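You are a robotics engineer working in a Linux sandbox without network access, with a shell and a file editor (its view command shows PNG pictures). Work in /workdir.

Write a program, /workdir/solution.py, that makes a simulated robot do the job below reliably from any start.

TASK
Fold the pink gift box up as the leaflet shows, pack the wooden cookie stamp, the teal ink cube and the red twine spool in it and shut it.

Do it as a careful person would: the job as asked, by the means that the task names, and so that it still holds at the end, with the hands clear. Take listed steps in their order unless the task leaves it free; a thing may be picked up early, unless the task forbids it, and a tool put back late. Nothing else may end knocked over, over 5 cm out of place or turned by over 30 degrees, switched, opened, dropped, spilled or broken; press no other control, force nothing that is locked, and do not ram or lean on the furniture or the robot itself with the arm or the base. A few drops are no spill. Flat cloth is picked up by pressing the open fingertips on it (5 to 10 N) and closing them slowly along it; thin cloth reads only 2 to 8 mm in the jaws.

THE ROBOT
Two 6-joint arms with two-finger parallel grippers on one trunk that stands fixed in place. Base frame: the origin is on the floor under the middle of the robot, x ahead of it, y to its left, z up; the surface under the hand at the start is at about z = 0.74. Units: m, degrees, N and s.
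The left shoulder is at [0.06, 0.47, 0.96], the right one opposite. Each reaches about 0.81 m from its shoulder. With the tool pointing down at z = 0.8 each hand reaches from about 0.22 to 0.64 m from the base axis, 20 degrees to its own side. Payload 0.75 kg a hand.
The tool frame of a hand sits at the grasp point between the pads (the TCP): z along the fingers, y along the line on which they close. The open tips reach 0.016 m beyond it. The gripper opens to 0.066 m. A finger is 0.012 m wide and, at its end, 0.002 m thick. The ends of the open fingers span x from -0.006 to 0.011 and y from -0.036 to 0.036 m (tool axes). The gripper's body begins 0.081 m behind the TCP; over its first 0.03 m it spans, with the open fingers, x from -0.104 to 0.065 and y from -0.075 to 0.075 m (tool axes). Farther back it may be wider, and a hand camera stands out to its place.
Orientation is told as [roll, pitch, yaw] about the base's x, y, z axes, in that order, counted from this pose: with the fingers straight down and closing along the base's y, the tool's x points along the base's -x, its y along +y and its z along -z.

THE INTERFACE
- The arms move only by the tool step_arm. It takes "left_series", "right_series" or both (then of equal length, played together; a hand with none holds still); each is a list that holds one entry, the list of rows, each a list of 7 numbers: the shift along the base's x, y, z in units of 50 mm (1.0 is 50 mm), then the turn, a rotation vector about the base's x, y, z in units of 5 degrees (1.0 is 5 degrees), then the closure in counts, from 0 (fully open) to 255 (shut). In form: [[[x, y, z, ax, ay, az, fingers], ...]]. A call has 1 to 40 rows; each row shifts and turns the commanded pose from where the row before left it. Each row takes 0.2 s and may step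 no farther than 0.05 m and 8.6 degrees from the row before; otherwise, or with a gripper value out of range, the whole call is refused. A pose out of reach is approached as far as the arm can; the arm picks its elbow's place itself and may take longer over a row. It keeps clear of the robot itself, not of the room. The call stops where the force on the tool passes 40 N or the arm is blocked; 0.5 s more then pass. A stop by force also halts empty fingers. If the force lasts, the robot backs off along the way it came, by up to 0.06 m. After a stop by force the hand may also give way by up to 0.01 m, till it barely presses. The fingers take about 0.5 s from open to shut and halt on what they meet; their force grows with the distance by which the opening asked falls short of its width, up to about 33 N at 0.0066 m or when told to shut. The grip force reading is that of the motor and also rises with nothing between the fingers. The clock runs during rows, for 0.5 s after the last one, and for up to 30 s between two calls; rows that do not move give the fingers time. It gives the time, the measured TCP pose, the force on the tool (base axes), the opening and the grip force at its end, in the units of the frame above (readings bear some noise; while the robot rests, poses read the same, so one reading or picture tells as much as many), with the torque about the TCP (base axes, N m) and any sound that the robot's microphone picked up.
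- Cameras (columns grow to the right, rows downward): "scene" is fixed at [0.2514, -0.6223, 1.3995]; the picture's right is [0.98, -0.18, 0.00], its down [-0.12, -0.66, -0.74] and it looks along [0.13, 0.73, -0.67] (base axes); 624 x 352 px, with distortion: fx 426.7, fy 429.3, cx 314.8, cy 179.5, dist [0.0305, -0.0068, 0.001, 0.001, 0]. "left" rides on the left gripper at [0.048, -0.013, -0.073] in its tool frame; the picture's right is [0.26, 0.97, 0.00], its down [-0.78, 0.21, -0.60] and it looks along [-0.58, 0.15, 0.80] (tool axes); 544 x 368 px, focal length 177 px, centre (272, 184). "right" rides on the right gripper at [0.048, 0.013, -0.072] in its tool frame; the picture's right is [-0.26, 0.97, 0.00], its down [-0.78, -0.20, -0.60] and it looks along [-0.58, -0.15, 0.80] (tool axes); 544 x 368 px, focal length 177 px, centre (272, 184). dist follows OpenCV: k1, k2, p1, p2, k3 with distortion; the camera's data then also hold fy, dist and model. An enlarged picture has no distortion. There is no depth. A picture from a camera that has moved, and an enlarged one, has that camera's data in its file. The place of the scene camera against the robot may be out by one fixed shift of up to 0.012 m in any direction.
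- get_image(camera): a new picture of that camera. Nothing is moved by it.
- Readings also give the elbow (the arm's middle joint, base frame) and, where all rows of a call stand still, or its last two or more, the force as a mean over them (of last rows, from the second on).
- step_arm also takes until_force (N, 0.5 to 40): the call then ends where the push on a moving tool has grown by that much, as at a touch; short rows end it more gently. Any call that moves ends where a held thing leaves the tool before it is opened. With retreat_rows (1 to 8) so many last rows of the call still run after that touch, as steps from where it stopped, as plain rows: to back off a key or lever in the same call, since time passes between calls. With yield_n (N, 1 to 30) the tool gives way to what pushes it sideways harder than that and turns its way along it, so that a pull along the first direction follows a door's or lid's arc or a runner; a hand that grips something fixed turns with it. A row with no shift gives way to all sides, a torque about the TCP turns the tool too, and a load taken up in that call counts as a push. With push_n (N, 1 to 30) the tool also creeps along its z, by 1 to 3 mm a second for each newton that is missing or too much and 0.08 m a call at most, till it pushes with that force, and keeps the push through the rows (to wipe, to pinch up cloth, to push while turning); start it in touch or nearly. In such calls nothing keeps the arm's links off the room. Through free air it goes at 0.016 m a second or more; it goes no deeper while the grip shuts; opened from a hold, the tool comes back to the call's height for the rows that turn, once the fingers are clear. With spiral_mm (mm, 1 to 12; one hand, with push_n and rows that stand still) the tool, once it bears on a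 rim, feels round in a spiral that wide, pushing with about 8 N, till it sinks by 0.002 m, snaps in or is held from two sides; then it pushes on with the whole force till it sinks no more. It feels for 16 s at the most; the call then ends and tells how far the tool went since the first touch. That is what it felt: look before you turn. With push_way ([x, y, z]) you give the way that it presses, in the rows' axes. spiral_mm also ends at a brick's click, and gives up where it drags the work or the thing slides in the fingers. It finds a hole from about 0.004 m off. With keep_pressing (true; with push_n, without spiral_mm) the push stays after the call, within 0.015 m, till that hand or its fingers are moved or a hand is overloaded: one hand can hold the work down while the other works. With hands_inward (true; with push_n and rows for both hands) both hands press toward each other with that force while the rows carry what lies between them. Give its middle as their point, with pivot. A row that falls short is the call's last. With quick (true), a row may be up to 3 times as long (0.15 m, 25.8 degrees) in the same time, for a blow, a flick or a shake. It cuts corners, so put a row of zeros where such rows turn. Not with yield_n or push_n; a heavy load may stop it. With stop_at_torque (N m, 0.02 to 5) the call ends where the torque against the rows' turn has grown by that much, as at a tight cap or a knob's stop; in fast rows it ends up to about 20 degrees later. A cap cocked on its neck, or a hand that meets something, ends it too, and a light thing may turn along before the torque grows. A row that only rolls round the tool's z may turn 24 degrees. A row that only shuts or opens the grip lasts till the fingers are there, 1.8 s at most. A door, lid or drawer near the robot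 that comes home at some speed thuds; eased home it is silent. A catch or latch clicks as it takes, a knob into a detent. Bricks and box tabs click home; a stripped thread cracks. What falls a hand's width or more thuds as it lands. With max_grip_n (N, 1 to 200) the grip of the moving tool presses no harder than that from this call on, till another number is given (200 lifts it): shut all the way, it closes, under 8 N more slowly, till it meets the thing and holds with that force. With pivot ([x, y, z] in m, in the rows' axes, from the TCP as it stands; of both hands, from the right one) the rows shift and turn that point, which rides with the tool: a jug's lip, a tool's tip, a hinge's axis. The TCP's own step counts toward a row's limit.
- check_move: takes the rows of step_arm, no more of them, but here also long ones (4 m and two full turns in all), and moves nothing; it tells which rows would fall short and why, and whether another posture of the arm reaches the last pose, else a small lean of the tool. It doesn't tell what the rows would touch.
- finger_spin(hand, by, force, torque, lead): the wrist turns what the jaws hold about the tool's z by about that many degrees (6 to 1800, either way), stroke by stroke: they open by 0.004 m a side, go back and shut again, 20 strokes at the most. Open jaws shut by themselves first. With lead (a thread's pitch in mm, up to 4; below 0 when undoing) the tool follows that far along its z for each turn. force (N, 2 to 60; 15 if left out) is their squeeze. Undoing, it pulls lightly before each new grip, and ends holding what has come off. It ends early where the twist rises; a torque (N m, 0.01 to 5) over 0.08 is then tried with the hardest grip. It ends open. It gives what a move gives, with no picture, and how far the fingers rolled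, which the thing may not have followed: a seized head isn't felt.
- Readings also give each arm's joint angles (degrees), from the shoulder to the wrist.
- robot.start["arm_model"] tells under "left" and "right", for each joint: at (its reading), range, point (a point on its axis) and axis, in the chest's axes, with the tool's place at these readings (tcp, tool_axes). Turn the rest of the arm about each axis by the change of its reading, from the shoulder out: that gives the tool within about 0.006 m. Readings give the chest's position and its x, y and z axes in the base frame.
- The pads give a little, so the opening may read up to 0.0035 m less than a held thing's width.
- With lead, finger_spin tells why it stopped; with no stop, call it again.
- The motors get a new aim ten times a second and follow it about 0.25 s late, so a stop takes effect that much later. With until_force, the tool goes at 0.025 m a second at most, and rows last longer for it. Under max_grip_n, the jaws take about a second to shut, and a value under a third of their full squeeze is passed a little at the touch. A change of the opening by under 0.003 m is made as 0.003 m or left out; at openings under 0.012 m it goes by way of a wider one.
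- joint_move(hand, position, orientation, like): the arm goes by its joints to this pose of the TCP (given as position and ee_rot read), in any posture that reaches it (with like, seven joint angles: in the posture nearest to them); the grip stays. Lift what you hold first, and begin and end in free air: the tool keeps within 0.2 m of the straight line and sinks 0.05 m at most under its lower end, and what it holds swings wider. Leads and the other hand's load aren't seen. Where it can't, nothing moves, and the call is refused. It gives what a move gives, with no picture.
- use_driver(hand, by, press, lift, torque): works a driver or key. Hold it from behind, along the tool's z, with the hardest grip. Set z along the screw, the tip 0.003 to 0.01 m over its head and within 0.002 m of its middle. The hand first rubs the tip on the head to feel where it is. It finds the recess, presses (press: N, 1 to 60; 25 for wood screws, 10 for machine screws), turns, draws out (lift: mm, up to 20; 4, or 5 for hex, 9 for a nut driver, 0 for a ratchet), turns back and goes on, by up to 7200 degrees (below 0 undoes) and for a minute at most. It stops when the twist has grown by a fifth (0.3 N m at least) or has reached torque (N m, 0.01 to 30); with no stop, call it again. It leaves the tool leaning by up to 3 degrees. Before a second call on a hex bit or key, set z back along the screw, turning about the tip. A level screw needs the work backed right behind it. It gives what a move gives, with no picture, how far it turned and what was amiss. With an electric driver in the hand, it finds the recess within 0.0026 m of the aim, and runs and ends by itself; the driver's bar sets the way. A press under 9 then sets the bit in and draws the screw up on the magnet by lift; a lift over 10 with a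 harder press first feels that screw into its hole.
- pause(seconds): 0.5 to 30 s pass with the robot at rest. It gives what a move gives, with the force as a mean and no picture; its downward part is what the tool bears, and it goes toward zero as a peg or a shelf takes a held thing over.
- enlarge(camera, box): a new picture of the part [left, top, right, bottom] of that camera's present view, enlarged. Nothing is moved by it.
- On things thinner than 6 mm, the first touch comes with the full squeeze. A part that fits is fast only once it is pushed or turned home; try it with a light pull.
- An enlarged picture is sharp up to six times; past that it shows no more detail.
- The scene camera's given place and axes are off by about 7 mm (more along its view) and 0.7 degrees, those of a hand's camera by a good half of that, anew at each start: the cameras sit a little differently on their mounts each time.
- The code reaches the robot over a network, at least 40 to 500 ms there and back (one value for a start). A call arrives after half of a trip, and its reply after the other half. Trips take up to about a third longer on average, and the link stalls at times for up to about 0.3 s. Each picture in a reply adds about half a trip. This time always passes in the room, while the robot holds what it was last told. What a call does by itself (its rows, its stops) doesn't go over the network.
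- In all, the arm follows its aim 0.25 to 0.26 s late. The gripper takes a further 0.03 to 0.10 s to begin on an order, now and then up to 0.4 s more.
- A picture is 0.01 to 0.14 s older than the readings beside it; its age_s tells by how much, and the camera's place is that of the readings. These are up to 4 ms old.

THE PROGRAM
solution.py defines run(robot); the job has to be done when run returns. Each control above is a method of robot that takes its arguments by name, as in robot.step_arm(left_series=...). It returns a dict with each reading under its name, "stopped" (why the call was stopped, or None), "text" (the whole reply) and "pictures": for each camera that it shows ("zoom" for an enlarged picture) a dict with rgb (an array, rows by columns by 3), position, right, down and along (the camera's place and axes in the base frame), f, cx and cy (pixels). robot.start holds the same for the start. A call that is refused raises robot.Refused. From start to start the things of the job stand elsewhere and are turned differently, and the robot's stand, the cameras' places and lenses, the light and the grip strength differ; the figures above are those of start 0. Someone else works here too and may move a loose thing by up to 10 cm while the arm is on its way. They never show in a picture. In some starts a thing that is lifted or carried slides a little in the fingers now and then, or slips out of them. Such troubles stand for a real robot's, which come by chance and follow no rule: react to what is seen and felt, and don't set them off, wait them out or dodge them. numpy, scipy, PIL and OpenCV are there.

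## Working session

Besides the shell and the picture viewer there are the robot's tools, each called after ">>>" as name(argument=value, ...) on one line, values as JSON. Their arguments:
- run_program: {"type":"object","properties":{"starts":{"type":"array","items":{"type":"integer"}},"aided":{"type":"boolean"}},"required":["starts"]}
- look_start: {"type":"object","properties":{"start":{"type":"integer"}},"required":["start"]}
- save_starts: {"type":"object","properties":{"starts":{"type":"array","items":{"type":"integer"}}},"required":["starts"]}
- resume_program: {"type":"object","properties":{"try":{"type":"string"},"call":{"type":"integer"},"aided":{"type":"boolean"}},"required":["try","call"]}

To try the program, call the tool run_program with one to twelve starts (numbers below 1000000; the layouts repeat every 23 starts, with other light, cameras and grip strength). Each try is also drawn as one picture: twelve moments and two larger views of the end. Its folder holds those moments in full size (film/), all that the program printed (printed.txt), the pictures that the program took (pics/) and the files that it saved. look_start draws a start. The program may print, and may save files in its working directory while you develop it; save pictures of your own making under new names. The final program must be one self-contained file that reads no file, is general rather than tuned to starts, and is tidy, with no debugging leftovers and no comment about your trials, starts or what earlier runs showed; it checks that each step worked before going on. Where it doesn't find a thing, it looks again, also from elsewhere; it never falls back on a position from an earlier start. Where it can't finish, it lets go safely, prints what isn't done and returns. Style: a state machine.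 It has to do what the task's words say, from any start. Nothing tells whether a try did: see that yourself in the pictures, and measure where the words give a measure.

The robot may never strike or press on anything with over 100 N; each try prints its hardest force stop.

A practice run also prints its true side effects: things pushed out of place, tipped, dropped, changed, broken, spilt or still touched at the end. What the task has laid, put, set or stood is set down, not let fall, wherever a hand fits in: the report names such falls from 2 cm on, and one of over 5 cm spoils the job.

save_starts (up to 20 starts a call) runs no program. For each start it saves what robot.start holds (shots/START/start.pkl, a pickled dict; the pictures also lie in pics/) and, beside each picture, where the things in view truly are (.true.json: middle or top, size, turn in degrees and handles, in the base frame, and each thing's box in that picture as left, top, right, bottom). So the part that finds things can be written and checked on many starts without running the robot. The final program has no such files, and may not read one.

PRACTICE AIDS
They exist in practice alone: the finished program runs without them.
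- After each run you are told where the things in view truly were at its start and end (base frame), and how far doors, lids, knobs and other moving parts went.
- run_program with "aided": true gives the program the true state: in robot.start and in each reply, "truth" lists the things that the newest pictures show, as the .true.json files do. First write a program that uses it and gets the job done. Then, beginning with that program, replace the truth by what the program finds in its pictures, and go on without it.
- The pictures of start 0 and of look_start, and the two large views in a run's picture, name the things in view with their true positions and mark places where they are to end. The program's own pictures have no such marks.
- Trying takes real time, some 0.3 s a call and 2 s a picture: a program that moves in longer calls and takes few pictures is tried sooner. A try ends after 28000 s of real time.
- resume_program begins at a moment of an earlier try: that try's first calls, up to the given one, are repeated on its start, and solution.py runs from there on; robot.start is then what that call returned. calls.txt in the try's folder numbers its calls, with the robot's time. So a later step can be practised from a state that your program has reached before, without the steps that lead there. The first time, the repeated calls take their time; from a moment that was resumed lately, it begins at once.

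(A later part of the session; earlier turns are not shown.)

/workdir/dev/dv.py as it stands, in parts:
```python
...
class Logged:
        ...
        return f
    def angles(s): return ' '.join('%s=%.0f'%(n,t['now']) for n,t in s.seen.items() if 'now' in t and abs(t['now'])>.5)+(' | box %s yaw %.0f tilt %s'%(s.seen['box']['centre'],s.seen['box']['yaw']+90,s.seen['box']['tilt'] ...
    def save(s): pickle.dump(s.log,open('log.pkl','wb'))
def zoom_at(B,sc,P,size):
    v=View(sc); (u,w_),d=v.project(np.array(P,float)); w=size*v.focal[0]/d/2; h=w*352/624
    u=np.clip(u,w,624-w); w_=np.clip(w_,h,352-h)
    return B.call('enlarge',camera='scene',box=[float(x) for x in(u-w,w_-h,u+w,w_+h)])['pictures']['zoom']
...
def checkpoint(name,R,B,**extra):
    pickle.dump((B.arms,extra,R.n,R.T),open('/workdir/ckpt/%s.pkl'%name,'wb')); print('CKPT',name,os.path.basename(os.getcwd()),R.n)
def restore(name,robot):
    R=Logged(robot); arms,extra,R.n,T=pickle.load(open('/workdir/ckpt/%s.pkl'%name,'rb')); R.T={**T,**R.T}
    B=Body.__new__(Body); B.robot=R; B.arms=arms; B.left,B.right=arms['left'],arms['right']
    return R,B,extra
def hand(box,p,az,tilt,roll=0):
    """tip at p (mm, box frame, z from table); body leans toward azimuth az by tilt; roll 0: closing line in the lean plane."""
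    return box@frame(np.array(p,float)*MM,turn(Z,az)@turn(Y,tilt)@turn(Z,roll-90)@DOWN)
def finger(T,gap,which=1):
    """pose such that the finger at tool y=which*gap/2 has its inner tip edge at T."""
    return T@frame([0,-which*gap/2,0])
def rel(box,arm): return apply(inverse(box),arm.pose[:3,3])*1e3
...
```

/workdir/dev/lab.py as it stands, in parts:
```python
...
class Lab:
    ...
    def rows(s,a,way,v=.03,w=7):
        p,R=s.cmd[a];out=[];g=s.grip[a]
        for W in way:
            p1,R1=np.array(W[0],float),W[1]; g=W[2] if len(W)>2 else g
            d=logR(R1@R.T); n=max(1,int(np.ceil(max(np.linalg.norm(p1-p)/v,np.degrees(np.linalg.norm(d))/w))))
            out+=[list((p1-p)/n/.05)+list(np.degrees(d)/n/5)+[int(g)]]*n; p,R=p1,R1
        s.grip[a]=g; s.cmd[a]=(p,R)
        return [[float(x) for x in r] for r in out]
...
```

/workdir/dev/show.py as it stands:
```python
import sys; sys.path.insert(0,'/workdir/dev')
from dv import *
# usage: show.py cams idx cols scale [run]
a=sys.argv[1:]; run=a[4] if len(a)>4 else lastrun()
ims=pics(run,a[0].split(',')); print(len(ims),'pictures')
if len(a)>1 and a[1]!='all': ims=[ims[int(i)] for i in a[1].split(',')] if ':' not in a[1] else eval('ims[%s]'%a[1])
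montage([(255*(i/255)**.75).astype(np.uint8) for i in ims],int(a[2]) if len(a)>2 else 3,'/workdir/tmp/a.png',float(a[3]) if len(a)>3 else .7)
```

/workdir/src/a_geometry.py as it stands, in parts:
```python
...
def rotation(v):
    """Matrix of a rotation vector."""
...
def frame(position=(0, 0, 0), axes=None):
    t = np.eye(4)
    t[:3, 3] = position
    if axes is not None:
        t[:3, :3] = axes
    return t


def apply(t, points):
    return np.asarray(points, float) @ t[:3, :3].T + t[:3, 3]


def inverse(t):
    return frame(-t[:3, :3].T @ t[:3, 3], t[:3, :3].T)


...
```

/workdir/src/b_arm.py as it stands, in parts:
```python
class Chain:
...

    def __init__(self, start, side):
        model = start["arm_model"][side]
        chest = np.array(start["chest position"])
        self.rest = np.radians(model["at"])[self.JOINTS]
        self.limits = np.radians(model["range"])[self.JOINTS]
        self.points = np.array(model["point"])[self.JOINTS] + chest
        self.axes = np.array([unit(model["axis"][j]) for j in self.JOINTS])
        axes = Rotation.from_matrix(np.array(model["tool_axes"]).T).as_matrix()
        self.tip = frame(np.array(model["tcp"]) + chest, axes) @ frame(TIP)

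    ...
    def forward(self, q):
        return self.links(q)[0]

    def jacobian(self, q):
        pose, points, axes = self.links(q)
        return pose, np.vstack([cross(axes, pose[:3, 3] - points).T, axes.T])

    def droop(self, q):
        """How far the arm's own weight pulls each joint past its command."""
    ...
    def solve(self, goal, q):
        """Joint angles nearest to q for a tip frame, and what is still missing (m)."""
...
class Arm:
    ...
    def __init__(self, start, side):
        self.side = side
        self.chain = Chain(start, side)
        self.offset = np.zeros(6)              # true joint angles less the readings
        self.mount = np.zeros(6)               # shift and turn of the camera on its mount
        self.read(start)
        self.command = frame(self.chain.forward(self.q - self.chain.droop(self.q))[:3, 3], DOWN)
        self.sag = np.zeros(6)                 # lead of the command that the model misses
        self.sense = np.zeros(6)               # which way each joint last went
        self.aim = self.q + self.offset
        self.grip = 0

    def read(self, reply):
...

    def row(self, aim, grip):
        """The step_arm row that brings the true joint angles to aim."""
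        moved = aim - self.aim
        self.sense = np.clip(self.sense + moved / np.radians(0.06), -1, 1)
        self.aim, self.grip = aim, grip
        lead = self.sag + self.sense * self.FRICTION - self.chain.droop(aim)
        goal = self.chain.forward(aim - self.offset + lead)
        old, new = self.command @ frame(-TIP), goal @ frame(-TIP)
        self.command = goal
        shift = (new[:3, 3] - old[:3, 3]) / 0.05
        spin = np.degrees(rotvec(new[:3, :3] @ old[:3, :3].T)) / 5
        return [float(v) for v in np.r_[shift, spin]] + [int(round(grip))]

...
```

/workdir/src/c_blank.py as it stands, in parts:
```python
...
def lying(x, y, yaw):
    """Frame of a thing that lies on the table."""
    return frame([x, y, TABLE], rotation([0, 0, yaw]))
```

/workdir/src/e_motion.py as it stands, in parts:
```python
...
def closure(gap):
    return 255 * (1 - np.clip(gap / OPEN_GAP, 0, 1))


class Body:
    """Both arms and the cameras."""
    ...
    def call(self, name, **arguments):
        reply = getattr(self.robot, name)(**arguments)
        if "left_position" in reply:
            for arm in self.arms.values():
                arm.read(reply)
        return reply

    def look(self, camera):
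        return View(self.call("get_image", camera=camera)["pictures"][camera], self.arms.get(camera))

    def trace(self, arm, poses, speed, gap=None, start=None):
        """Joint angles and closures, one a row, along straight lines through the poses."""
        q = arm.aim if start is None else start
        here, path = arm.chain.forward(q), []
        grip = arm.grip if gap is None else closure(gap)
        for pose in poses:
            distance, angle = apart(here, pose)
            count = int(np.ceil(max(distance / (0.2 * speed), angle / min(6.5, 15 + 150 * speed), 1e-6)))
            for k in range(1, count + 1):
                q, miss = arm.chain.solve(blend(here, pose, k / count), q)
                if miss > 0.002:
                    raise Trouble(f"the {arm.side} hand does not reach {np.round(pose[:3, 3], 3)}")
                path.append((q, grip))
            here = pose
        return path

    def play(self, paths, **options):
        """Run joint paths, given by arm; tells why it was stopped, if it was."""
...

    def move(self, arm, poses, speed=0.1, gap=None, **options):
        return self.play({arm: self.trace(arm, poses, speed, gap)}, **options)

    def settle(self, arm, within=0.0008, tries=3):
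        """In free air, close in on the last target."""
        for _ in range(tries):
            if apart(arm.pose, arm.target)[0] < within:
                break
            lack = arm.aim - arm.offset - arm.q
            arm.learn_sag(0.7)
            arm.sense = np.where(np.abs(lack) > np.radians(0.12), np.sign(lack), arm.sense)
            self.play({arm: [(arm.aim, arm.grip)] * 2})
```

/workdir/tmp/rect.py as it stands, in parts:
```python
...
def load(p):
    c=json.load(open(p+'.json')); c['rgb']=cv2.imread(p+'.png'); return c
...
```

```bash
cd /workdir; cat >> dev/dv.py <<'E'
def true_box(R,place0,b0):
    b=R.T['box']; 
    if 'Lfront_ear' in R.seen and 0: pass
    return lying(place0[0]+b['centre'][0]-b0['centre'][0],place0[1]+b['centre'][1]-b0['centre'][1],place0[2]+np.radians(b['yaw']-b0['yaw']))
E
cat > solution.py <<'E'
import sys; sys.path.insert(0,'/workdir/dev')
from dv import *
def run(robot):
    R,B,E=restore('cal1',robot); place,sc=E['place'],E['sc']; b0=R.T['box']
    try:
        box=lying(*place); L,Rt=B.left,B.right
        B.move(Rt,[hand(box,(0,-40,80),-110,30,180),hand(box,(0,-40,12),-110,30,180)],.12,gap=0)
        B.move(Rt,[hand(box,(0,-40,-10),-110,30,180)],.03); print('R',rel(box,Rt),Rt.force)
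        def zs(): return [R.seen[n]['centre'][2] for n in('Louter','Linner') if n in R.seen]
        for name,t,g in (('A',15,.04),('C',62,.02),('D',32,.04),('B',20,.05)):
            box=true_box(R,place,b0)
            F=lambda y,z:finger(hand(box,(0,y,z),90,t),g,1)
            fp=lambda:apply(inverse(box)@L.pose,[0,L.gap/2,0])*1e3
            z0=2*np.sin(np.radians(t))
            B.move(L,[F(236,50),F(230,8)],.1,gap=g); B.move(L,[F(229,z0-.7)],.02); B.look('left'); print(name,'down',fp(),L.force)
            if name=='B':
                for gg in (.044,.038,.032,.026):
                    B.play({L:[(L.aim,closure(gg))]*2}); print(gg,fp(),L.force,zs(),R.angles())
            else:
                for y,z in ((224,z0-.3),(219,z0),(217,z0+1.5),(216,z0+3),(215,z0+6),(213,z0+14)):
                    B.move(L,[F(y,z)],.01); print(y,fp(),L.force,zs(),R.angles())
            zoom_at(B,sc,apply(box,[0,.22,.01]),.15)
            B.move(L,[F(240,20)],.05); B.look('left'); print('after',R.angles())
    finally: R.save()
E
```

```text
(no output)
```

>>> resume_program(try="008_start1", call=48, aided=true)

```text
start 1: the program ran to its end; ended at 142 s after 48 calls; force stops 4, the hardest at 43 N; side effects: none; picture: runs/009_start1/film.png
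truly, at the start (base frame, m): pink gift box middle [0.297, 0.128, 0.741], turned -98.0 degrees; wooden cookie stamp middle [0.381, -0.301, 0.753], turned 43.0 degrees; pink gift box inside top [0.301, 0.127, 0.743], turned -98.0 degrees; teal ink cube middle [0.329, -0.246, 0.753], turned 43.0 degrees; red twine spool middle [0.278, -0.192, 0.753], turned 43.0 degrees; narrow kit tray middle [0.329, -0.246, 0.745], turned 43.0 degrees; pink gift box right inner wall middle [0.27, -0.065, 0.741], turned to 0.0 degrees (shut 90.0, open 0.0); pink gift box right outer wall middle [0.28, 0.004, 0.741], turned to -0.0 degrees (shut 90.0, open 0.0); pink gift box right wall top middle [0.275, -0.031, 0.741], turned to 0.0 degrees (shut 90.0, open 0.0); pink gift box right back ear middle [0.37, 0.0, 0.741], turned to 0.0 degrees (shut 90.0, open 0.0); pink gift box right front ear middle [0.193, 0.025, 0.741], turned to -0.0 degrees (shut 90.0, open 0.0); pink gift box back wall middle [0.387, 0.115, 0.741], turned to -0.0 degrees (shut 90.0, open 0.0); pink gift box front wall middle [0.208, 0.14, 0.741], turned to 0.0 degrees (shut 90.0, open 0.0); pink gift box right lid wing middle [0.461, -0.002, 0.741], turned to 0.0 degrees (shut 90.0, open 0.0); pink gift box lid middle [0.475, 0.103, 0.741], turned to -0.0 degrees (shut 90.0, open 0.0); pink gift box left outer wall middle [0.315, 0.251, 0.741], turned to -0.0 degrees (shut 90.0, open 0.0)
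truly, at the end (base frame, m): pink gift box middle [0.3, 0.124, 0.742], turned -97.0 degrees; wooden cookie stamp middle [0.381, -0.301, 0.753], turned 43.0 degrees; pink gift box inside top [0.304, 0.124, 0.743], turned -97.0 degrees; pink gift box left inner wall middle [0.324, 0.317, 0.743], turned to 0.9 degrees (shut 90.0, open 0.0); pink gift box left wall top middle [0.32, 0.283, 0.742], turned to 0.9 degrees (shut 90.0, open 0.0); pink gift box right outer wall middle [0.285, 0.0, 0.742], turned to 0.0 degrees (shut 90.0, open 0.0); pink gift box front wall middle [0.211, 0.135, 0.742], turned to 0.0 degrees (shut 90.0, open 0.0); pink gift box back wall middle [0.39, 0.113, 0.742], turned to -0.0 degrees (shut 90.0, open 0.0); pink gift box left outer wall middle [0.316, 0.248, 0.742], turned to -0.0 degrees (shut 90.0, open 0.0); pink gift box right front ear middle [0.198, 0.02, 0.742], turned to 0.0 degrees (shut 90.0, open 0.0); pink gift box right back ear middle [0.375, -0.002, 0.742], turned to 0.0 degrees (shut 90.0, open 0.0); pink gift box right wall top middle [0.281, -0.035, 0.742], turned to -0.0 degrees (shut 90.0, open 0.0); pink gift box left back ear middle [0.403, 0.229, 0.742], turned to 0.0 degrees (shut 90.0, open 0.0); pink gift box left front ear middle [0.226, 0.25, 0.742], turned to 0.0 degrees (shut 90.0, open 0.0); pink gift box right inner wall middle [0.277, -0.069, 0.742], turned to -0.0 degrees (shut 90.0, open 0.0); pink gift box lid middle [0.479, 0.102, 0.742], turned to 0.0 degrees (shut 90.0, open 0.0)
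truly, parts that move: pink gift box right inner wall turns from 90 (shut) to 0 (open) degrees: 0 at the start, 0 to 0 on the way, -0 at the end; pink gift box right outer wall turns from 90 (shut) to 0 (open) degrees: -0 at the start, -0 to -0 on the way, 0 at the end; pink gift box right wall top turns from 90 (shut) to 0 (open) degrees: 0 at the start, 0 to 0 on the way, -0 at the end; pink gift box right back ear turns from 90 (shut) to 0 (open) degrees: 0 at the start, 0 to 0 on the way, 0 at the end; pink gift box right front ear turns from 90 (shut) to 0 (open) degrees: -0 at the start, -0 to -0 on the way, 0 at the end; pink gift box back wall turns from 90 (shut) to 0 (open) degrees: -0 at the start, -0 to -0 on the way, -0 at the end; pink gift box front wall turns from 90 (shut) to 0 (open) degrees: 0 at the start, 0 to 0 on the way, 0 at the end; pink gift box right lid wing turns from 90 (shut) to 0 (open) degrees: 0 at the start, 0 to 0 on the way, 0 at the end
its limit at 41 N (the readings are from after the stop); the commanded pose is now the mea
224 [  3.44 231.62  17.52] [0.1 0.2 2.1] [0.742, 0.743] Linner=1 Lwall_top=1 | box [0.301, 0.136, 0.741] yaw -8 tilt 0
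  [67] stopped: stopped in row 11 (left hand): the force on the tool passed its limit at 43 N (the readings are from after the stop); the commanded pose is now the me
219 [  6.52 231.8   16.76] [0.4 0.3 2.2] [0.742, 0.743] Linner=1 Lwall_top=1 | box [0.301, 0.136, 0.742] yaw -8 tilt 0
217 [  9.53 231.39  15.78] [-0.1 15.4 31.9] [0.742, 0.743] Linner=1 Lwall_top=1 | box [0.301, 0.136, 0.742] yaw -8 tilt 0
216 [  8.39 223.7   15.22] [ 1.6  8.  12.5] [0.742, 0.743] Linner=1 Lwall_top=1 | box [0.301, 0.136, 0.741] yaw -8 tilt 0
215 [  4.6  217.01  15.33] [3.4 2.4 1.6] [0.742, 0.743] Linner=1 Lwall_top=1 | box [0.301, 0.136, 0.741] yaw -8 tilt 0
213 [  2.58 213.35  19.79] [ 3.5  2.3 -6.6] [0.742, 0.743] Linner=1 Lwall_top=1 | box [0.301, 0.136, 0.741] yaw -8 tilt 0
after Linner=1 Lwall_top=1 | box [0.301, 0.136, 0.741] yaw -8 tilt 0
D down [  3.44 229.63   2.62] [-2.9  1.4  3.7]
224 [  4.25 224.78   4.5 ] [ 5.8  1.1 -5.1] [0.742, 0.743] Linner=1 Lwall_top=1 | box [0.301, 0.136, 0.742] yaw -8 tilt 0
219 [  3.94 221.64   4.45] [ 6.2  0.8 -5.4] [0.742, 0.743] Linner=1 Lwall_top=1 | box [0.301, 0.133, 0.741] yaw -8 tilt 0
217 [  3.93 218.74   5.44] [ 5.5  0.9 -5.6] [0.742, 0.743] Linner=1 Lwall_top=1 | box [0.301, 0.13, 0.742] yaw -7 tilt 0
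216 [  0.78 215.58   7.2 ] [ 1.3  1.2 -6. ] [0.742, 0.743] Linner=1 Lwall_top=1 | box [0.301, 0.13, 0.742] yaw -7 tilt 0
215 [  1.36 215.88  10.46] [ 4.7  0.3 -5.7] [0.742, 0.743] Linner=1 Lwall_top=1 | box [0.301, 0.13, 0.742] yaw -7 tilt 0
213 [  0.71 214.19  17.84] [ 2.2  0.5 -5.8] [0.742, 0.743] Linner=1 Lwall_top=1 | box [0.301, 0.13, 0.742] yaw -7 tilt 0
after Linner=1 Lwall_top=1 | box [0.301, 0.13, 0.742] yaw -7 tilt 0
B down [ -0.28 230.48   1.36] [-4.   2.   3.6]
0.044 [  0.55 226.91   2.35] [-1.8  0.3  3. ] [0.742, 0.743] Linner=1 Lwall_top=1 | box [0.301, 0.13, 0.742] yaw -7 tilt 0
0.038 [  0.1  224.79   3.38] [-4.7  1.9  1.8] [0.742, 0.743] Linner=1 Lwall_top=1 | box [0.301, 0.13, 0.742] yaw -7 tilt 0
0.032 [  1.34 221.45   4.45] [-2.5  2.1  2.5] [0.742, 0.743] Linner=1 Lwall_top=1 | box [0.301, 0.127, 0.742] yaw -7 tilt 0
0.026 [  0.84 217.58   5.68] [-0.9  1.4  2.9] [0.742, 0.743] Linner=1 Lwall_top=1 | box [0.3, 0.124, 0.742] yaw -7 tilt 0
after Linner=1 Lwall_top=1 | box [0.3, 0.124, 0.742] yaw -7 tilt 0
```

```bash
cd /workdir; head -18 $(ls -d runs/* | tail -1)/printed.txt; python3 dev/show.py zoom all 4 .6
```

```text
R [  2.45 -33.07   3.01] [ -4.  -12.1  13.1]
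A down [ -4.19 230.55   0.93] [-7.3  5.9 13.2]
224 [ -3.93 230.3    1.  ] [-11.1  10.   14.3] [0.742, 0.742]  | box [0.3, 0.135, 0.741] yaw -8 tilt 0
219 [ -4.03 230.03   0.73] [-8.9 13.8 17.4] [0.742, 0.742]  | box [0.3, 0.135, 0.741] yaw -8 tilt 0
217 [  1.45 225.28   1.84] [-0.2  6.4 -2.4] [0.742, 0.742]  | box [0.3, 0.135, 0.741] yaw -8 tilt 0
216 [  1.74 225.23   2.04] [-1.1  6.9 -5.6] [0.742, 0.742]  | box [0.3, 0.135, 0.741] yaw -8 tilt 0
215 [  2.11 225.27   5.41] [-0.1  7.6 -5.2] [0.742, 0.744] Lwall_top=1 Louter=1 | box [0.3, 0.135, 0.741] yaw -8 tilt 0
213 [  0.15 213.66  14.3 ] [-0.4  1.4 -5.6] [0.742, 0.743] Linner=1 Lwall_top=1 | box [0.3, 0.135, 0.741] yaw -8 tilt 0
after Linner=1 Lwall_top=1 | box [0.3, 0.135, 0.741] yaw -8 tilt 0
  [63] stopped: stopped in row 11 (left hand): the force on the tool passed its limit at 40 N (the readings are from after the stop); the commanded pose is now the me
  [64] stopped: stopped in row 5 (left hand): the force on the tool passed its limit at 43 N (the readings are from after the stop); the commanded pose is now the mea
C down [  0.09 231.74  17.42] [0.5 0.7 2.2]
  [66] stopped: stopped in row 9 (left hand): the force on the tool passed its limit at 41 N (the readings are from after the stop); the commanded pose is now the mea
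224 [  3.44 231.62  17.52] [0.1 0.2 2.1] [0.742, 0.743] Linner=1 Lwall_top=1 | box [0.301, 0.136, 0.741] yaw -8 tilt 0
  [67] stopped: stopped in row 11 (left hand): the force on the tool passed its limit at 43 N (the readings are from after the stop); the commanded pose is now the me
219 [  6.52 231.8   16.76] [0.4 0.3 2.2] [0.742, 0.743] Linner=1 Lwall_top=1 | box [0.301, 0.136, 0.742] yaw -8 tilt 0
217 [  9.53 231.39  15.78] [-0.1 15.4 31.9] [0.742, 0.743] Linner=1 Lwall_top=1 | box [0.301, 0.136, 0.742] yaw -8 tilt 0
216 [  8.39 223.7   15.22] [ 1.6  8.  12.5] [0.742, 0.743] Linner=1 Lwall_top=1 | box [0.301, 0.136, 0.741] yaw -8 tilt 0
4 pictures
```

View /workdir/tmp/a.png

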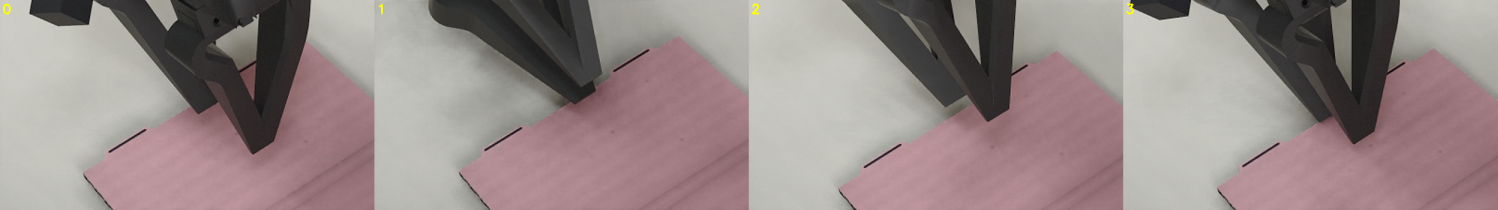

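```bash
cd /workdir
cat > tmp/t7.py <<'E'
import sys; sys.path.insert(0,'/workdir/dev')
from dv import *
from scipy.optimize import least_squares
log=pickle.load(open('runs/008_start1/log.pkl','rb'))
for side in SIDES:
    a=Arm(log[0][2],side); C=a.command@frame(-TIP); qc=a.q.copy(); rows=[]
    for l in log[1:]:
        if l[0]=='step_arm' and side+'_series' in l[1]:
            for r in l[1][side+'_series'][0]:
                C=frame(C[:3,3]+np.array(r[:3])*.05,rotation(np.radians(r[3:6])*5)@C[:3,:3]); qc,_=a.chain.solve(C@frame(TIP),qc)
        if l[0] in('pause','step_arm'):
            a.read(l[2]); T,J=a.chain.jacobian(a.q); rows.append((qc-a.q,J,a.chain.droop(a.q),a.force,a.q,np.array(l[2][side+'_wrist_torque'])))
    for mode in (0,1,2):
        def res(x):
            out=[]
            for e,J,d,F,q,M in rows:
                e=e+np.linalg.solve(J.T@J+1e-3*np.eye(6),J.T@np.r_[x[6:9]*1e-3,0,0,0])+d*x[9]; tau=x[:6]*e
                if mode==0: f=-np.linalg.lstsq(J[:3].T,tau,rcond=None)[0]
                elif mode==1: f=-np.linalg.solve(J@J.T+1e-4*np.eye(6),J@tau)[:3]
                else:
                    w=1/np.array([1,2,2,.3,.3,.3]); f=-np.linalg.lstsq(J[:3].T*w[:,None],tau*w,rcond=None)[0]
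                out.append(f-F)
            return np.hstack(out)
        s=least_squares(res,[100,300,300,30,50,10,0,0,0,1],x_scale='jac'); print(side,mode,s.x,np.std(s.fun))
E
python3 tmp/t7.py
```

```text
left 0 [   94.69    62.85   263.29    10.47   170.46 -5171.37    -1.76     0.33    -3.37     0.42] 1.8727368887610176
left 1 [44.5  79.1  82.18 41.33 29.55  3.8  -0.74 -0.07 -1.86  0.78] 1.959090844922407
left 2 [  51.76  301.35  505.36   58.09  -22.45 4732.46   -0.24    2.43   -3.18    0.56] 2.8844466537197797
right 0 [   47.08    42.77   248.05   143.45   133.79 -2846.67     0.38     5.02     3.42     2.77] 1.4871952887820996
right 1 [  18.08  127.52   80.23   -9.44 -135.28    3.93   -2.68    0.03   -2.32    0.98] 1.3156963838145332
right 2 [-31.95  10.68   4.46 -25.32  35.4  142.48 -22.29 -18.42   7.72   7.83] 2.3568128544777878
```

```bash
cd /workdir; python3 - <<'E'
s=open('src/b_arm.py').read()
s=s.replace('''    def __init__(self, start, side):
        self.side = side''','''    STIFFNESS = np.array([100, 390, 300, 60, 70, 20])

    def __init__(self, start, side):
        self.side = side''').replace("0.22])\n\n    STIFF","0.22])\n    STIFF")
a=s.index("    def row(self"); b=s.index("        old, new =")
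s=s[:a]+'''    def row(self, aim, grip, push):
        """The step_arm row for these true joint angles, this closure and this force on the work."""
        strain = self.chain.jacobian(aim)[1][:3].T @ push / self.STIFFNESS
        moved = aim + strain - self.aim - self.strain
        self.sense = np.clip(self.sense + moved / np.radians(0.06), -1, 1)
        self.aim, self.strain, self.grip, self.push = aim, strain, grip, push
        lead = self.sag + strain + self.sense * self.FRICTION - self.chain.droop(aim)
        goal = self.chain.forward(aim - self.offset + lead)
'''+s[b:]
s=s.replace("        self.grip = 0\n","        self.strain = np.zeros(6)\n        self.push = np.zeros(3)\n        self.grip = 0\n")
s=s.replace("        self.aim = self.q + self.offset\n        self.sense = np.zeros(6)\n","        self.aim = self.q + self.offset\n        self.sense, self.strain, self.push = np.zeros(6), np.zeros(6), np.zeros(3)\n")
open('src/b_arm.py','w').write(s)
s=open('src/e_motion.py').read()
s=s.replace("def trace(self, arm, poses, speed, gap=None, start=None):","def trace(self, arm, poses, speed, gap=None, push=(0, 0, 0), start=None):")
s=s.replace("path.append((q, grip))","path.append((q, grip, np.array(push, float)))")
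s=s.replace("speed=0.1, gap=None, **options):\n        return self.play({arm: self.trace(arm, poses, speed, gap)}","speed=0.1, gap=None, push=(0, 0, 0), **options):\n        return self.play({arm: self.trace(arm, poses, speed, gap, push)}")
s=s.replace("[(arm.aim, arm.grip)] * 2","[(arm.aim, arm.grip, arm.push)] * 2")
s=s.replace('''    def settle(''','''    def press(self, arm, force, rows=3):
        """Bear on whatever the fingertips touch with this force."""
        shares = np.arange(1, rows + 1) / rows
        return self.play({arm: [(arm.aim, arm.grip, arm.push + s * (force - arm.push)) for s in shares]})

    def settle(''')
open('src/e_motion.py','w').write(s)
s=open('dev/dv.py').read()
s=s.replace("    return R,B,extra","    for a in arms.values():\n        if not hasattr(a,'strain'): a.strain=np.zeros(6); a.push=np.zeros(3)\n    return R,B,extra")
s=s.replace("'%s=%.0f'%(n,t['now'])","'%s=%.1f'%(n,t['now'])").replace("abs(t['now'])>.5","abs(t['now'])>.25")
open('dev/dv.py','w').write(s)
E
cat > solution.py <<'E'
import sys; sys.path.insert(0,'/workdir/dev')
from dv import *
def run(robot):
    R,B,E=restore('cal1',robot); place,sc=E['place'],E['sc']; b0=R.T['box']
    try:
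        box=lying(*place); L,Rt=B.left,B.right
        B.move(Rt,[hand(box,(0,-40,80),-110,30,180),hand(box,(0,-40,12),-110,30,180)],.12,gap=0)
        B.move(Rt,[hand(box,(0,-40,3.5),-110,30,180)],.02); print('R',rel(box,Rt),Rt.force)
        for f in (4,8,14): B.press(Rt,-f*Z); print('R',f,rel(box,Rt),Rt.force,R.angles())
        inw=-box[:3,1]
        for name,t,g,fp_ in (('A',12,.04,4),('B',25,.04,8)):
            box=true_box(R,place,b0)
            F=lambda y,z:finger(hand(box,(0,y,z),90,t),g,1)
            fp=lambda:apply(inverse(box)@L.pose,[0,L.gap/2,0])*1e3
            z0=2*np.sin(np.radians(t))
            B.move(L,[F(236,50),F(228,8)],.1,gap=g); B.move(L,[F(227,z0+.5)],.02); B.press(L,-2*Z); B.look('left'); print(name,'down',fp(),L.force)
            B.move(L,[F(224,z0)],.005,push=-2*Z+inw*2); print(fp(),L.force,R.angles())
            B.press(L,-1*Z+inw*fp_); print(fp(),L.force,R.angles())
            for z in (1,2.5,4,6,8,11,15,22,30):
                y=93+np.sqrt(131**2-z*z)
                B.move(L,[F(y,z0+z)],.005,push=inw*fp_); print(z,fp(),L.force,R.angles().split('|')[0])
                if z in(4,11): zoom_at(B,sc,apply(box,[0,.22,.01]),.15); B.look('left')
            B.move(L,[F(240,30)],.05); B.look('left'); print('after',R.angles())
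    finally: R.save()
E
```

```text
(no output)
```

>>> resume_program(try="008_start1", call=48, aided=true)

```text
start 1: the program ran to its end; ended at 138 s after 47 calls; force stops 0; side effects: gift box is still touched; picture: runs/010_start1/film.png
truly, at the start (base frame, m): pink gift box middle [0.297, 0.128, 0.741], turned -98.0 degrees; wooden cookie stamp middle [0.381, -0.301, 0.753], turned 43.0 degrees; pink gift box inside top [0.301, 0.127, 0.743], turned -98.0 degrees; teal ink cube middle [0.329, -0.246, 0.753], turned 43.0 degrees; red twine spool middle [0.278, -0.192, 0.753], turned 43.0 degrees; narrow kit tray middle [0.329, -0.246, 0.745], turned 43.0 degrees; pink gift box right inner wall middle [0.27, -0.065, 0.741], turned to 0.0 degrees (shut 90.0, open 0.0); pink gift box right outer wall middle [0.28, 0.004, 0.741], turned to -0.0 degrees (shut 90.0, open 0.0); pink gift box right wall top middle [0.275, -0.031, 0.741], turned to 0.0 degrees (shut 90.0, open 0.0); pink gift box right back ear middle [0.37, 0.0, 0.741], turned to 0.0 degrees (shut 90.0, open 0.0); pink gift box right front ear middle [0.193, 0.025, 0.741], turned to -0.0 degrees (shut 90.0, open 0.0); pink gift box back wall middle [0.387, 0.115, 0.741], turned to -0.0 degrees (shut 90.0, open 0.0); pink gift box front wall middle [0.208, 0.14, 0.741], turned to 0.0 degrees (shut 90.0, open 0.0); pink gift box right lid wing middle [0.461, -0.002, 0.741], turned to 0.0 degrees (shut 90.0, open 0.0); pink gift box lid middle [0.475, 0.103, 0.741], turned to -0.0 degrees (shut 90.0, open 0.0); pink gift box left outer wall middle [0.315, 0.251, 0.741], turned to -0.0 degrees (shut 90.0, open 0.0)
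truly, at the end (base frame, m): pink gift box middle [0.298, 0.125, 0.741], turned -99.0 degrees; wooden cookie stamp middle [0.381, -0.301, 0.753], turned 43.0 degrees; pink gift box inside top [0.302, 0.124, 0.743], turned -99.0 degrees; pink gift box left inner wall middle [0.327, 0.317, 0.742], turned to 0.0 degrees (shut 90.0, open 0.0); pink gift box right outer wall middle [0.279, 0.001, 0.742], turned to 0.0 degrees (shut 90.0, open 0.0); pink gift box left wall top middle [0.321, 0.283, 0.742], turned to -0.1 degrees (shut 90.0, open 0.0); pink gift box back wall middle [0.387, 0.111, 0.742], turned to 0.0 degrees (shut 90.0, open 0.0); pink gift box front wall middle [0.208, 0.138, 0.742], turned to 0.0 degrees (shut 90.0, open 0.0); pink gift box right wall top middle [0.274, -0.033, 0.742], turned to -0.0 degrees (shut 90.0, open 0.0); pink gift box right back ear middle [0.368, -0.003, 0.742], turned to 0.0 degrees (shut 90.0, open 0.0); pink gift box right front ear middle [0.192, 0.023, 0.742], turned to 0.0 degrees (shut 90.0, open 0.0); pink gift box left outer wall middle [0.316, 0.248, 0.742], turned to 0.1 degrees (shut 90.0, open 0.0); pink gift box right inner wall middle [0.269, -0.067, 0.742], turned to -0.0 degrees (shut 90.0, open 0.0); pink gift box left back ear middle [0.403, 0.226, 0.742], turned to 0.0 degrees (shut 90.0, open 0.0); pink gift box left front ear middle [0.227, 0.253, 0.742], turned to 0.0 degrees (shut 90.0, open 0.0); pink gift box lid middle [0.475, 0.098, 0.742], turned to -0.0 degrees (shut 90.0, open 0.0)
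truly, parts that move: pink gift box right inner wall turns from 90 (shut) to 0 (open) degrees: 0 at the start, 0 to 0 on the way, -0 at the end; pink gift box right outer wall turns from 90 (shut) to 0 (open) degrees: -0 at the start, -0 to -0 on the way, 0 at the end; pink gift box right wall top turns from 90 (shut) to 0 (open) degrees: 0 at the start, 0 to 0 on the way, -0 at the end; pink gift box right back ear turns from 90 (shut) to 0 (open) degrees: 0 at the start, 0 to 0 on the way, 0 at the end; pink gift box right front ear turns from 90 (shut) to 0 (open) degrees: -0 at the start, -0 to -0 on the way, 0 at the end; pink gift box back wall turns from 90 (shut) to 0 (open) degrees: -0 at the start, -0 to -0 on the way, 0 at the end; pink gift box front wall turns from 90 (shut) to 0 (open) degrees: 0 at the start, 0 to 0 on the way, 0 at the end; pink gift box right lid wing turns from 90 (shut) to 0 (open) degrees: 0 at the start, 0 to 0 on the way, 0 at the end
R [  0.65 -39.2    5.2 ] [-2.  -7.2  3. ]
R 4 [  0.39 -40.69   3.29] [0.  0.9 7. ]  | box [0.297, 0.127, 0.741] yaw -8 tilt 0
R 8 [  0.26 -40.77   3.16] [0.4 0.7 7.9]  | box [0.297, 0.127, 0.741] yaw -8 tilt 0
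R 14 [  0.22 -40.99   3.07] [ 2.1  1.9 11.3]  | box [0.297, 0.127, 0.741] yaw -8 tilt 0
A down [ -1.2  227.68   0.53] [-0.8  1.1  7.4]
[ -1.05 227.46   0.53] [-7.2  7.9 11.7]  | box [0.297, 0.127, 0.741] yaw -8 tilt 0
[ -0.73 224.36   1.28] [-4.9  4.5  0.6]  | box [0.297, 0.127, 0.741] yaw -8 tilt 0
1 [ -0.59 224.3    1.65] [-0.7  3.3 -5. ]  
2.5 [ -0.33 224.13   2.03] [ 0.1  4.2 -5.1] Louter=0.3 
4 [  0.11 223.9    3.73] [-1.   3.6 -5.6] Louter=1.1 
6 [  0.29 223.74   6.44] [-0.8  4.2 -5.2] Linner=0.4 Lwall_top=0.6 Louter=1.8 
8 [  0.38 223.45   8.61] [ 0.7  5.3 -5.4] Linner=0.8 Lwall_top=1.1 Louter=2.3 
11 [  0.5  223.35  12.49] [-0.4  3.3 -5.6] Linner=1.5 Lwall_top=1.7 Louter=3.3 
15 [  0.47 222.91  15.89] [-1.   4.3 -5.3] Linner=2.3 Lwall_top=2.6 Louter=4.0 
22 [  1.47 221.78  22.63] [ 0.3  3.9 -4.9] Linner=3.4 Lwall_top=3.8 Louter=5.7 
30 [  0.85 217.11  31.98] [-1.2  0.6 -5.5] Linner=0.5 Lwall_top=0.4 
after Linner=0.5 Lwall_top=0.4 | box [0.297, 0.126, 0.741] yaw -8 tilt 0
B down [ -1.1  228.69   1.07] [-0.9  3.3 10. ]
[ -0.88 228.43   1.09] [-3.   8.8 12.2] Linner=0.5 Lwall_top=0.4 | box [0.297, 0.126, 0.741] yaw -8 tilt 0
[ -0.19 223.63   1.62] [-4.1  9.1  2.2] Linner=0.4 Lwall_top=0.3 | box [0.297, 0.126, 0.741] yaw -8 tilt 0
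1 [ -0.09 223.56   2.54] [-1.5  6.5 -5.8] Linner=0.4 Lwall_top=0.3 Louter=0.4 
2.5 [  0.06 223.59   3.93] [ 0.5  7.8 -5.9] Linner=0.4 Lwall_top=0.3 Louter=1.1 
4 [  0.57 223.16   5.71] [ 2.5  6.  -6.1] Linner=0.4 Lwall_top=0.4 Louter=1.9 
6 [  0.99 223.09   7.48] [ 2.8  6.8 -6.3] Linner=0.6 Lwall_top=0.9 Louter=2.2 
8 [  1.39 222.86   9.12] [ 2.9  4.8 -6.7] Linner=1.2 Lwall_top=1.5 Louter=2.4 
11 [  1.25 222.55  12.98] [ 4.6  4.8 -6.1] Linner=2.5 Lwall_top=2.8 Louter=2.8 
15 [  1.02 221.95  17.25] [ 3.   5.2 -4.5] Linner=3.5 Lwall_top=3.9 Louter=3.6 
22 [  0.8  220.78  24.05] [ 0.9  5.7 -5.4] Linner=5.2 Lwall_top=5.6 Louter=4.9 
30 [  0.97 218.63  31.56] [-1.8  5.4 -4.6] Linner=7.1 Lwall_top=7.6 Louter=6.4 
after  | box [0.298, 0.125, 0.741] yaw -9 tilt 0
```

```bash
cd /workdir; head -12 $(ls -d runs/* | tail -1)/printed.txt
```

```text
R [  0.65 -39.2    5.2 ] [-2.  -7.2  3. ]
R 4 [  0.39 -40.69   3.29] [0.  0.9 7. ]  | box [0.297, 0.127, 0.741] yaw -8 tilt 0
R 8 [  0.26 -40.77   3.16] [0.4 0.7 7.9]  | box [0.297, 0.127, 0.741] yaw -8 tilt 0
R 14 [  0.22 -40.99   3.07] [ 2.1  1.9 11.3]  | box [0.297, 0.127, 0.741] yaw -8 tilt 0
A down [ -1.2  227.68   0.53] [-0.8  1.1  7.4]
[ -1.05 227.46   0.53] [-7.2  7.9 11.7]  | box [0.297, 0.127, 0.741] yaw -8 tilt 0
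[ -0.73 224.36   1.28] [-4.9  4.5  0.6]  | box [0.297, 0.127, 0.741] yaw -8 tilt 0
1 [ -0.59 224.3    1.65] [-0.7  3.3 -5. ]  
2.5 [ -0.33 224.13   2.03] [ 0.1  4.2 -5.1] Louter=0.3 
4 [  0.11 223.9    3.73] [-1.   3.6 -5.6] Louter=1.1 
6 [  0.29 223.74   6.44] [-0.8  4.2 -5.2] Linner=0.4 Lwall_top=0.6 Louter=1.8 
8 [  0.38 223.45   8.61] [ 0.7  5.3 -5.4] Linner=0.8 Lwall_top=1.1 Louter=2.3 
```

```bash
cd /workdir
cat > solution.py <<'E'
import sys; sys.path.insert(0,'/workdir/dev')
from dv import *
def run(robot):
    R,B,E=restore('cal1',robot); place,sc=E['place'],E['sc']; b0=R.T['box']
    try:
        box=lying(*place); L,Rt=B.left,B.right
        B.move(Rt,[hand(box,(0,-40,80),-110,30,180),hand(box,(0,-40,12),-110,30,180)],.12,gap=0)
        B.move(Rt,[hand(box,(0,-40,3.5),-110,30,180)],.02); B.press(Rt,-14*Z)
        ang=lambda:R.angles().split('|')[0]
        for name,x,h,Ln,fp_,angs in (('Lback_ear',85,90,55,6,(5,15,25,35,45)),('Louter',0,93,131,7,(5,10,15,20,25,30))):
            t=20;g=.04
            box=true_box(R,place,b0); inw=-box[:3,1]
            F=lambda y,z,t=t:finger(hand(box,(x,y,z),90,t),g,1)
            fp=lambda:apply(inverse(box)@L.pose,[0,L.gap/2,0])*1e3
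            z0=.7; e=h+Ln
            B.move(L,[F(e+12,80),F(e+4,8)],.1,gap=g); B.move(L,[F(e+3,z0+.5)],.02); B.press(L,-2*Z); B.look('left')
            B.move(L,[F(e,z0)],.005,push=-1*Z+inw*fp_); print(fp(),L.force,ang())
            for a in np.radians(angs):
                k=1 if Ln<100 else 1-.35*a*a
                B.move(L,[F(h+k*Ln*np.cos(a),z0+k*Ln*np.sin(a))],.012,push=(inw*np.cos(a)-Z*np.sin(a))*fp_); print('%.0f'%np.degrees(a),fp(),L.force,ang())
            zoom_at(B,sc,apply(box,[x*MM,.17,.03]),.25); B.look('left')
            p=fp(); B.move(L,[F(p[1]+15,p[2]+15)],.03); print('released',ang()); B.call('pause',seconds=3); print('later',R.angles())
            if name=='Lback_ear':
                for top in (70,90,110,130):
                    a0=np.radians(R.T[name]['now'])
                    B.move(L,[F(e+15,70),F(e+10,5)],.1); 
                    P=lambda a,r=48:(h+r*np.cos(a)+1.5*np.sin(a),1.5+r*np.sin(a)-1.5*np.cos(a))
                    aa=np.arange(a0-.15,np.radians(top)+.01,.1); aa[-1]=np.radians(top)
                    B.move(L,[F(*P(a),t=np.clip(115-np.degrees(a),20,45)) for a in aa],.04); print(top,fp(),ang())
                    B.move(L,[F(*P(a),t=np.clip(115-np.degrees(a),20,45)) for a in aa[::-1]],.05); print('  released',ang())
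                    if top==110: checkpoint('e2',R,B,place=place,sc=sc)
                B.call('pause',seconds=20); print('later',R.angles()); B.move(L,[F(e+20,60)],.1)
    finally: R.save()
E
```

```text
(no output)
```

>>> resume_program(try="008_start1", call=48, aided=true)

```text
start 1: the program ran to its end; ended at 201 s after 46 calls; force stops 0; side effects: gift box is still touched; picture: runs/011_start1/film.png
truly, at the start (base frame, m): pink gift box middle [0.297, 0.128, 0.741], turned -98.0 degrees; wooden cookie stamp middle [0.381, -0.301, 0.753], turned 43.0 degrees; pink gift box inside top [0.301, 0.127, 0.743], turned -98.0 degrees; teal ink cube middle [0.329, -0.246, 0.753], turned 43.0 degrees; red twine spool middle [0.278, -0.192, 0.753], turned 43.0 degrees; narrow kit tray middle [0.329, -0.246, 0.745], turned 43.0 degrees; pink gift box right inner wall middle [0.27, -0.065, 0.741], turned to 0.0 degrees (shut 90.0, open 0.0); pink gift box right outer wall middle [0.28, 0.004, 0.741], turned to -0.0 degrees (shut 90.0, open 0.0); pink gift box right wall top middle [0.275, -0.031, 0.741], turned to 0.0 degrees (shut 90.0, open 0.0); pink gift box right back ear middle [0.37, 0.0, 0.741], turned to 0.0 degrees (shut 90.0, open 0.0); pink gift box right front ear middle [0.193, 0.025, 0.741], turned to -0.0 degrees (shut 90.0, open 0.0); pink gift box back wall middle [0.387, 0.115, 0.741], turned to -0.0 degrees (shut 90.0, open 0.0); pink gift box front wall middle [0.208, 0.14, 0.741], turned to 0.0 degrees (shut 90.0, open 0.0); pink gift box right lid wing middle [0.461, -0.002, 0.741], turned to 0.0 degrees (shut 90.0, open 0.0); pink gift box lid middle [0.475, 0.103, 0.741], turned to -0.0 degrees (shut 90.0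, open 0.0); pink gift box left outer wall middle [0.315, 0.251, 0.741], turned to -0.0 degrees (shut 90.0, open 0.0)
truly, at the end (base frame, m): pink gift box middle [0.299, 0.123, 0.741], turned -100.0 degrees; wooden cookie stamp middle [0.381, -0.301, 0.753], turned 43.0 degrees; pink gift box inside top [0.303, 0.123, 0.743], turned -100.0 degrees; pink gift box right outer wall middle [0.277, 0.0, 0.742], turned to 0.0 degrees (shut 90.0, open 0.0); pink gift box left inner wall middle [0.332, 0.314, 0.75], turned to 0.8 degrees (shut 90.0, open 0.0); pink gift box left wall top middle [0.326, 0.281, 0.742], turned to 12.4 degrees (shut 90.0, open 0.0); pink gift box back wall middle [0.388, 0.108, 0.742], turned to 0.0 degrees (shut 90.0, open 0.0); pink gift box front wall middle [0.21, 0.139, 0.742], turned to 0.0 degrees (shut 90.0, open 0.0); pink gift box right wall top middle [0.271, -0.034, 0.742], turned to -0.0 degrees (shut 90.0, open 0.0); pink gift box right back ear middle [0.367, -0.007, 0.742], turned to 0.0 degrees (shut 90.0, open 0.0); pink gift box right front ear middle [0.191, 0.024, 0.742], turned to 0.0 degrees (shut 90.0, open 0.0); pink gift box left outer wall middle [0.32, 0.246, 0.741], turned to -0.0 degrees (shut 90.0, open 0.0); pink gift box right inner wall middle [0.265, -0.068, 0.742], turned to -0.0 degrees (shut 90.0, open 0.0); pink gift box left back ear middle [0.407, 0.222, 0.742], turned to 1.7 degrees (shut 90.0, open 0.0); pink gift box left front ear middle [0.231, 0.253, 0.742], turned to 0.0 degrees (shut 90.0, open 0.0); pink gift box lid middle [0.476, 0.092, 0.742], turned to -0.0 degrees (shut 90.0, open 0.0)
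truly, parts that move: pink gift box right inner wall turns from 90 (shut) to 0 (open) degrees: 0 at the start, 0 to 0 on the way, -0 at the end; pink gift box right outer wall turns from 90 (shut) to 0 (open) degrees: -0 at the start, -0 to -0 on the way, 0 at the end; pink gift box right wall top turns from 90 (shut) to 0 (open) degrees: 0 at the start, 0 to 0 on the way, -0 at the end; pink gift box right back ear turns from 90 (shut) to 0 (open) degrees: 0 at the start, 0 to 0 on the way, 0 at the end; pink gift box right front ear turns from 90 (shut) to 0 (open) degrees: -0 at the start, -0 to -0 on the way, 0 at the end; pink gift box back wall turns from 90 (shut) to 0 (open) degrees: -0 at the start, -0 to -0 on the way, 0 at the end; pink gift box front wall turns from 90 (shut) to 0 (open) degrees: 0 at the start, 0 to 0 on the way, 0 at the end; pink gift box right lid wing turns from 90 (shut) to 0 (open) degrees: 0 at the start, 0 to 0 on the way, 0 at the end
[ 85.51 143.57   1.26] [-4.7  6.7  2.6]  
5 [ 85.38 143.32   4.55] [ 0.5  5.3 -5.9] Lback_ear=3.3 
15 [ 85.18 142.04  13.69] [ 1.7  2.8 -5.3] Lback_ear=12.6 
25 [ 81.61 131.35  23.44] [ 0.   0.8 -5.1] Lback_ear=1.8 
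35 [ 80.44 129.51  30.64] [-0.9  1.2 -4.6] Lback_ear=1.8 
45 [ 81.2  124.41  37.  ] [-1.5  1.3 -5.3] Lback_ear=1.8 
released Lback_ear=1.8 
later Lback_ear=1.8 | box [0.296, 0.126, 0.741] yaw -8 tilt 0
70 [ 84.59 108.65  45.89] Lback_ear=3.8 
  released  
90 [83.87 92.31 48.18] Lback_ear=4.3 
  released  
110 [84.32 75.21 46.24] Lback_ear=3.2 
  released  
CKPT e2 011_start1 74
130 [84.74 60.17 38.62] Lback_ear=4.3 
  released  
later  | box [0.298, 0.124, 0.741] yaw -9 tilt 0
[ -2.55 224.34   1.23] [-8.2 10.9 14.1] Lback_ear=1.7 
5 [ -0.7  223.39  11.76] [-1.   6.7 -5.1] Linner=2.2 Lwall_top=2.4 Louter=2.4 Lback_ear=1.7 
10 [ -0.99 221.44  23.07] [-0.9  6.6 -4.3] Linner=5.9 Lwall_top=6.2 Louter=3.7 Lback_ear=1.7 
15 [ -0.93 217.47  33.81] [-1.   6.8 -4.3] Linner=10.8 Lwall_top=11.1 Louter=3.9 Lback_ear=1.7 
20 [ -1.12 212.55  43.66] [-1.9  7.8 -2.9] Linner=14.7 Lwall_top=15.6 Louter=4.6 Lback_ear=1.7 
25 [ -0.67 202.49  52.25] [-1.6  4.8 -2.9] Linner=15.2 Lwall_top=30.7 Louter=1.9 Lback_ear=1.7 
30 [ -3.18 190.21  59.78] [-2.2  1.6 -4.8] Linner=0.8 Lwall_top=12.4 Lback_ear=1.7 
released Linner=0.8 Lwall_top=12.4 Lback_ear=1.7 
later Linner=0.8 Lwall_top=12.4 Lback_ear=1.7 | box [0.299, 0.123, 0.741] yaw -10 tilt 0
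```

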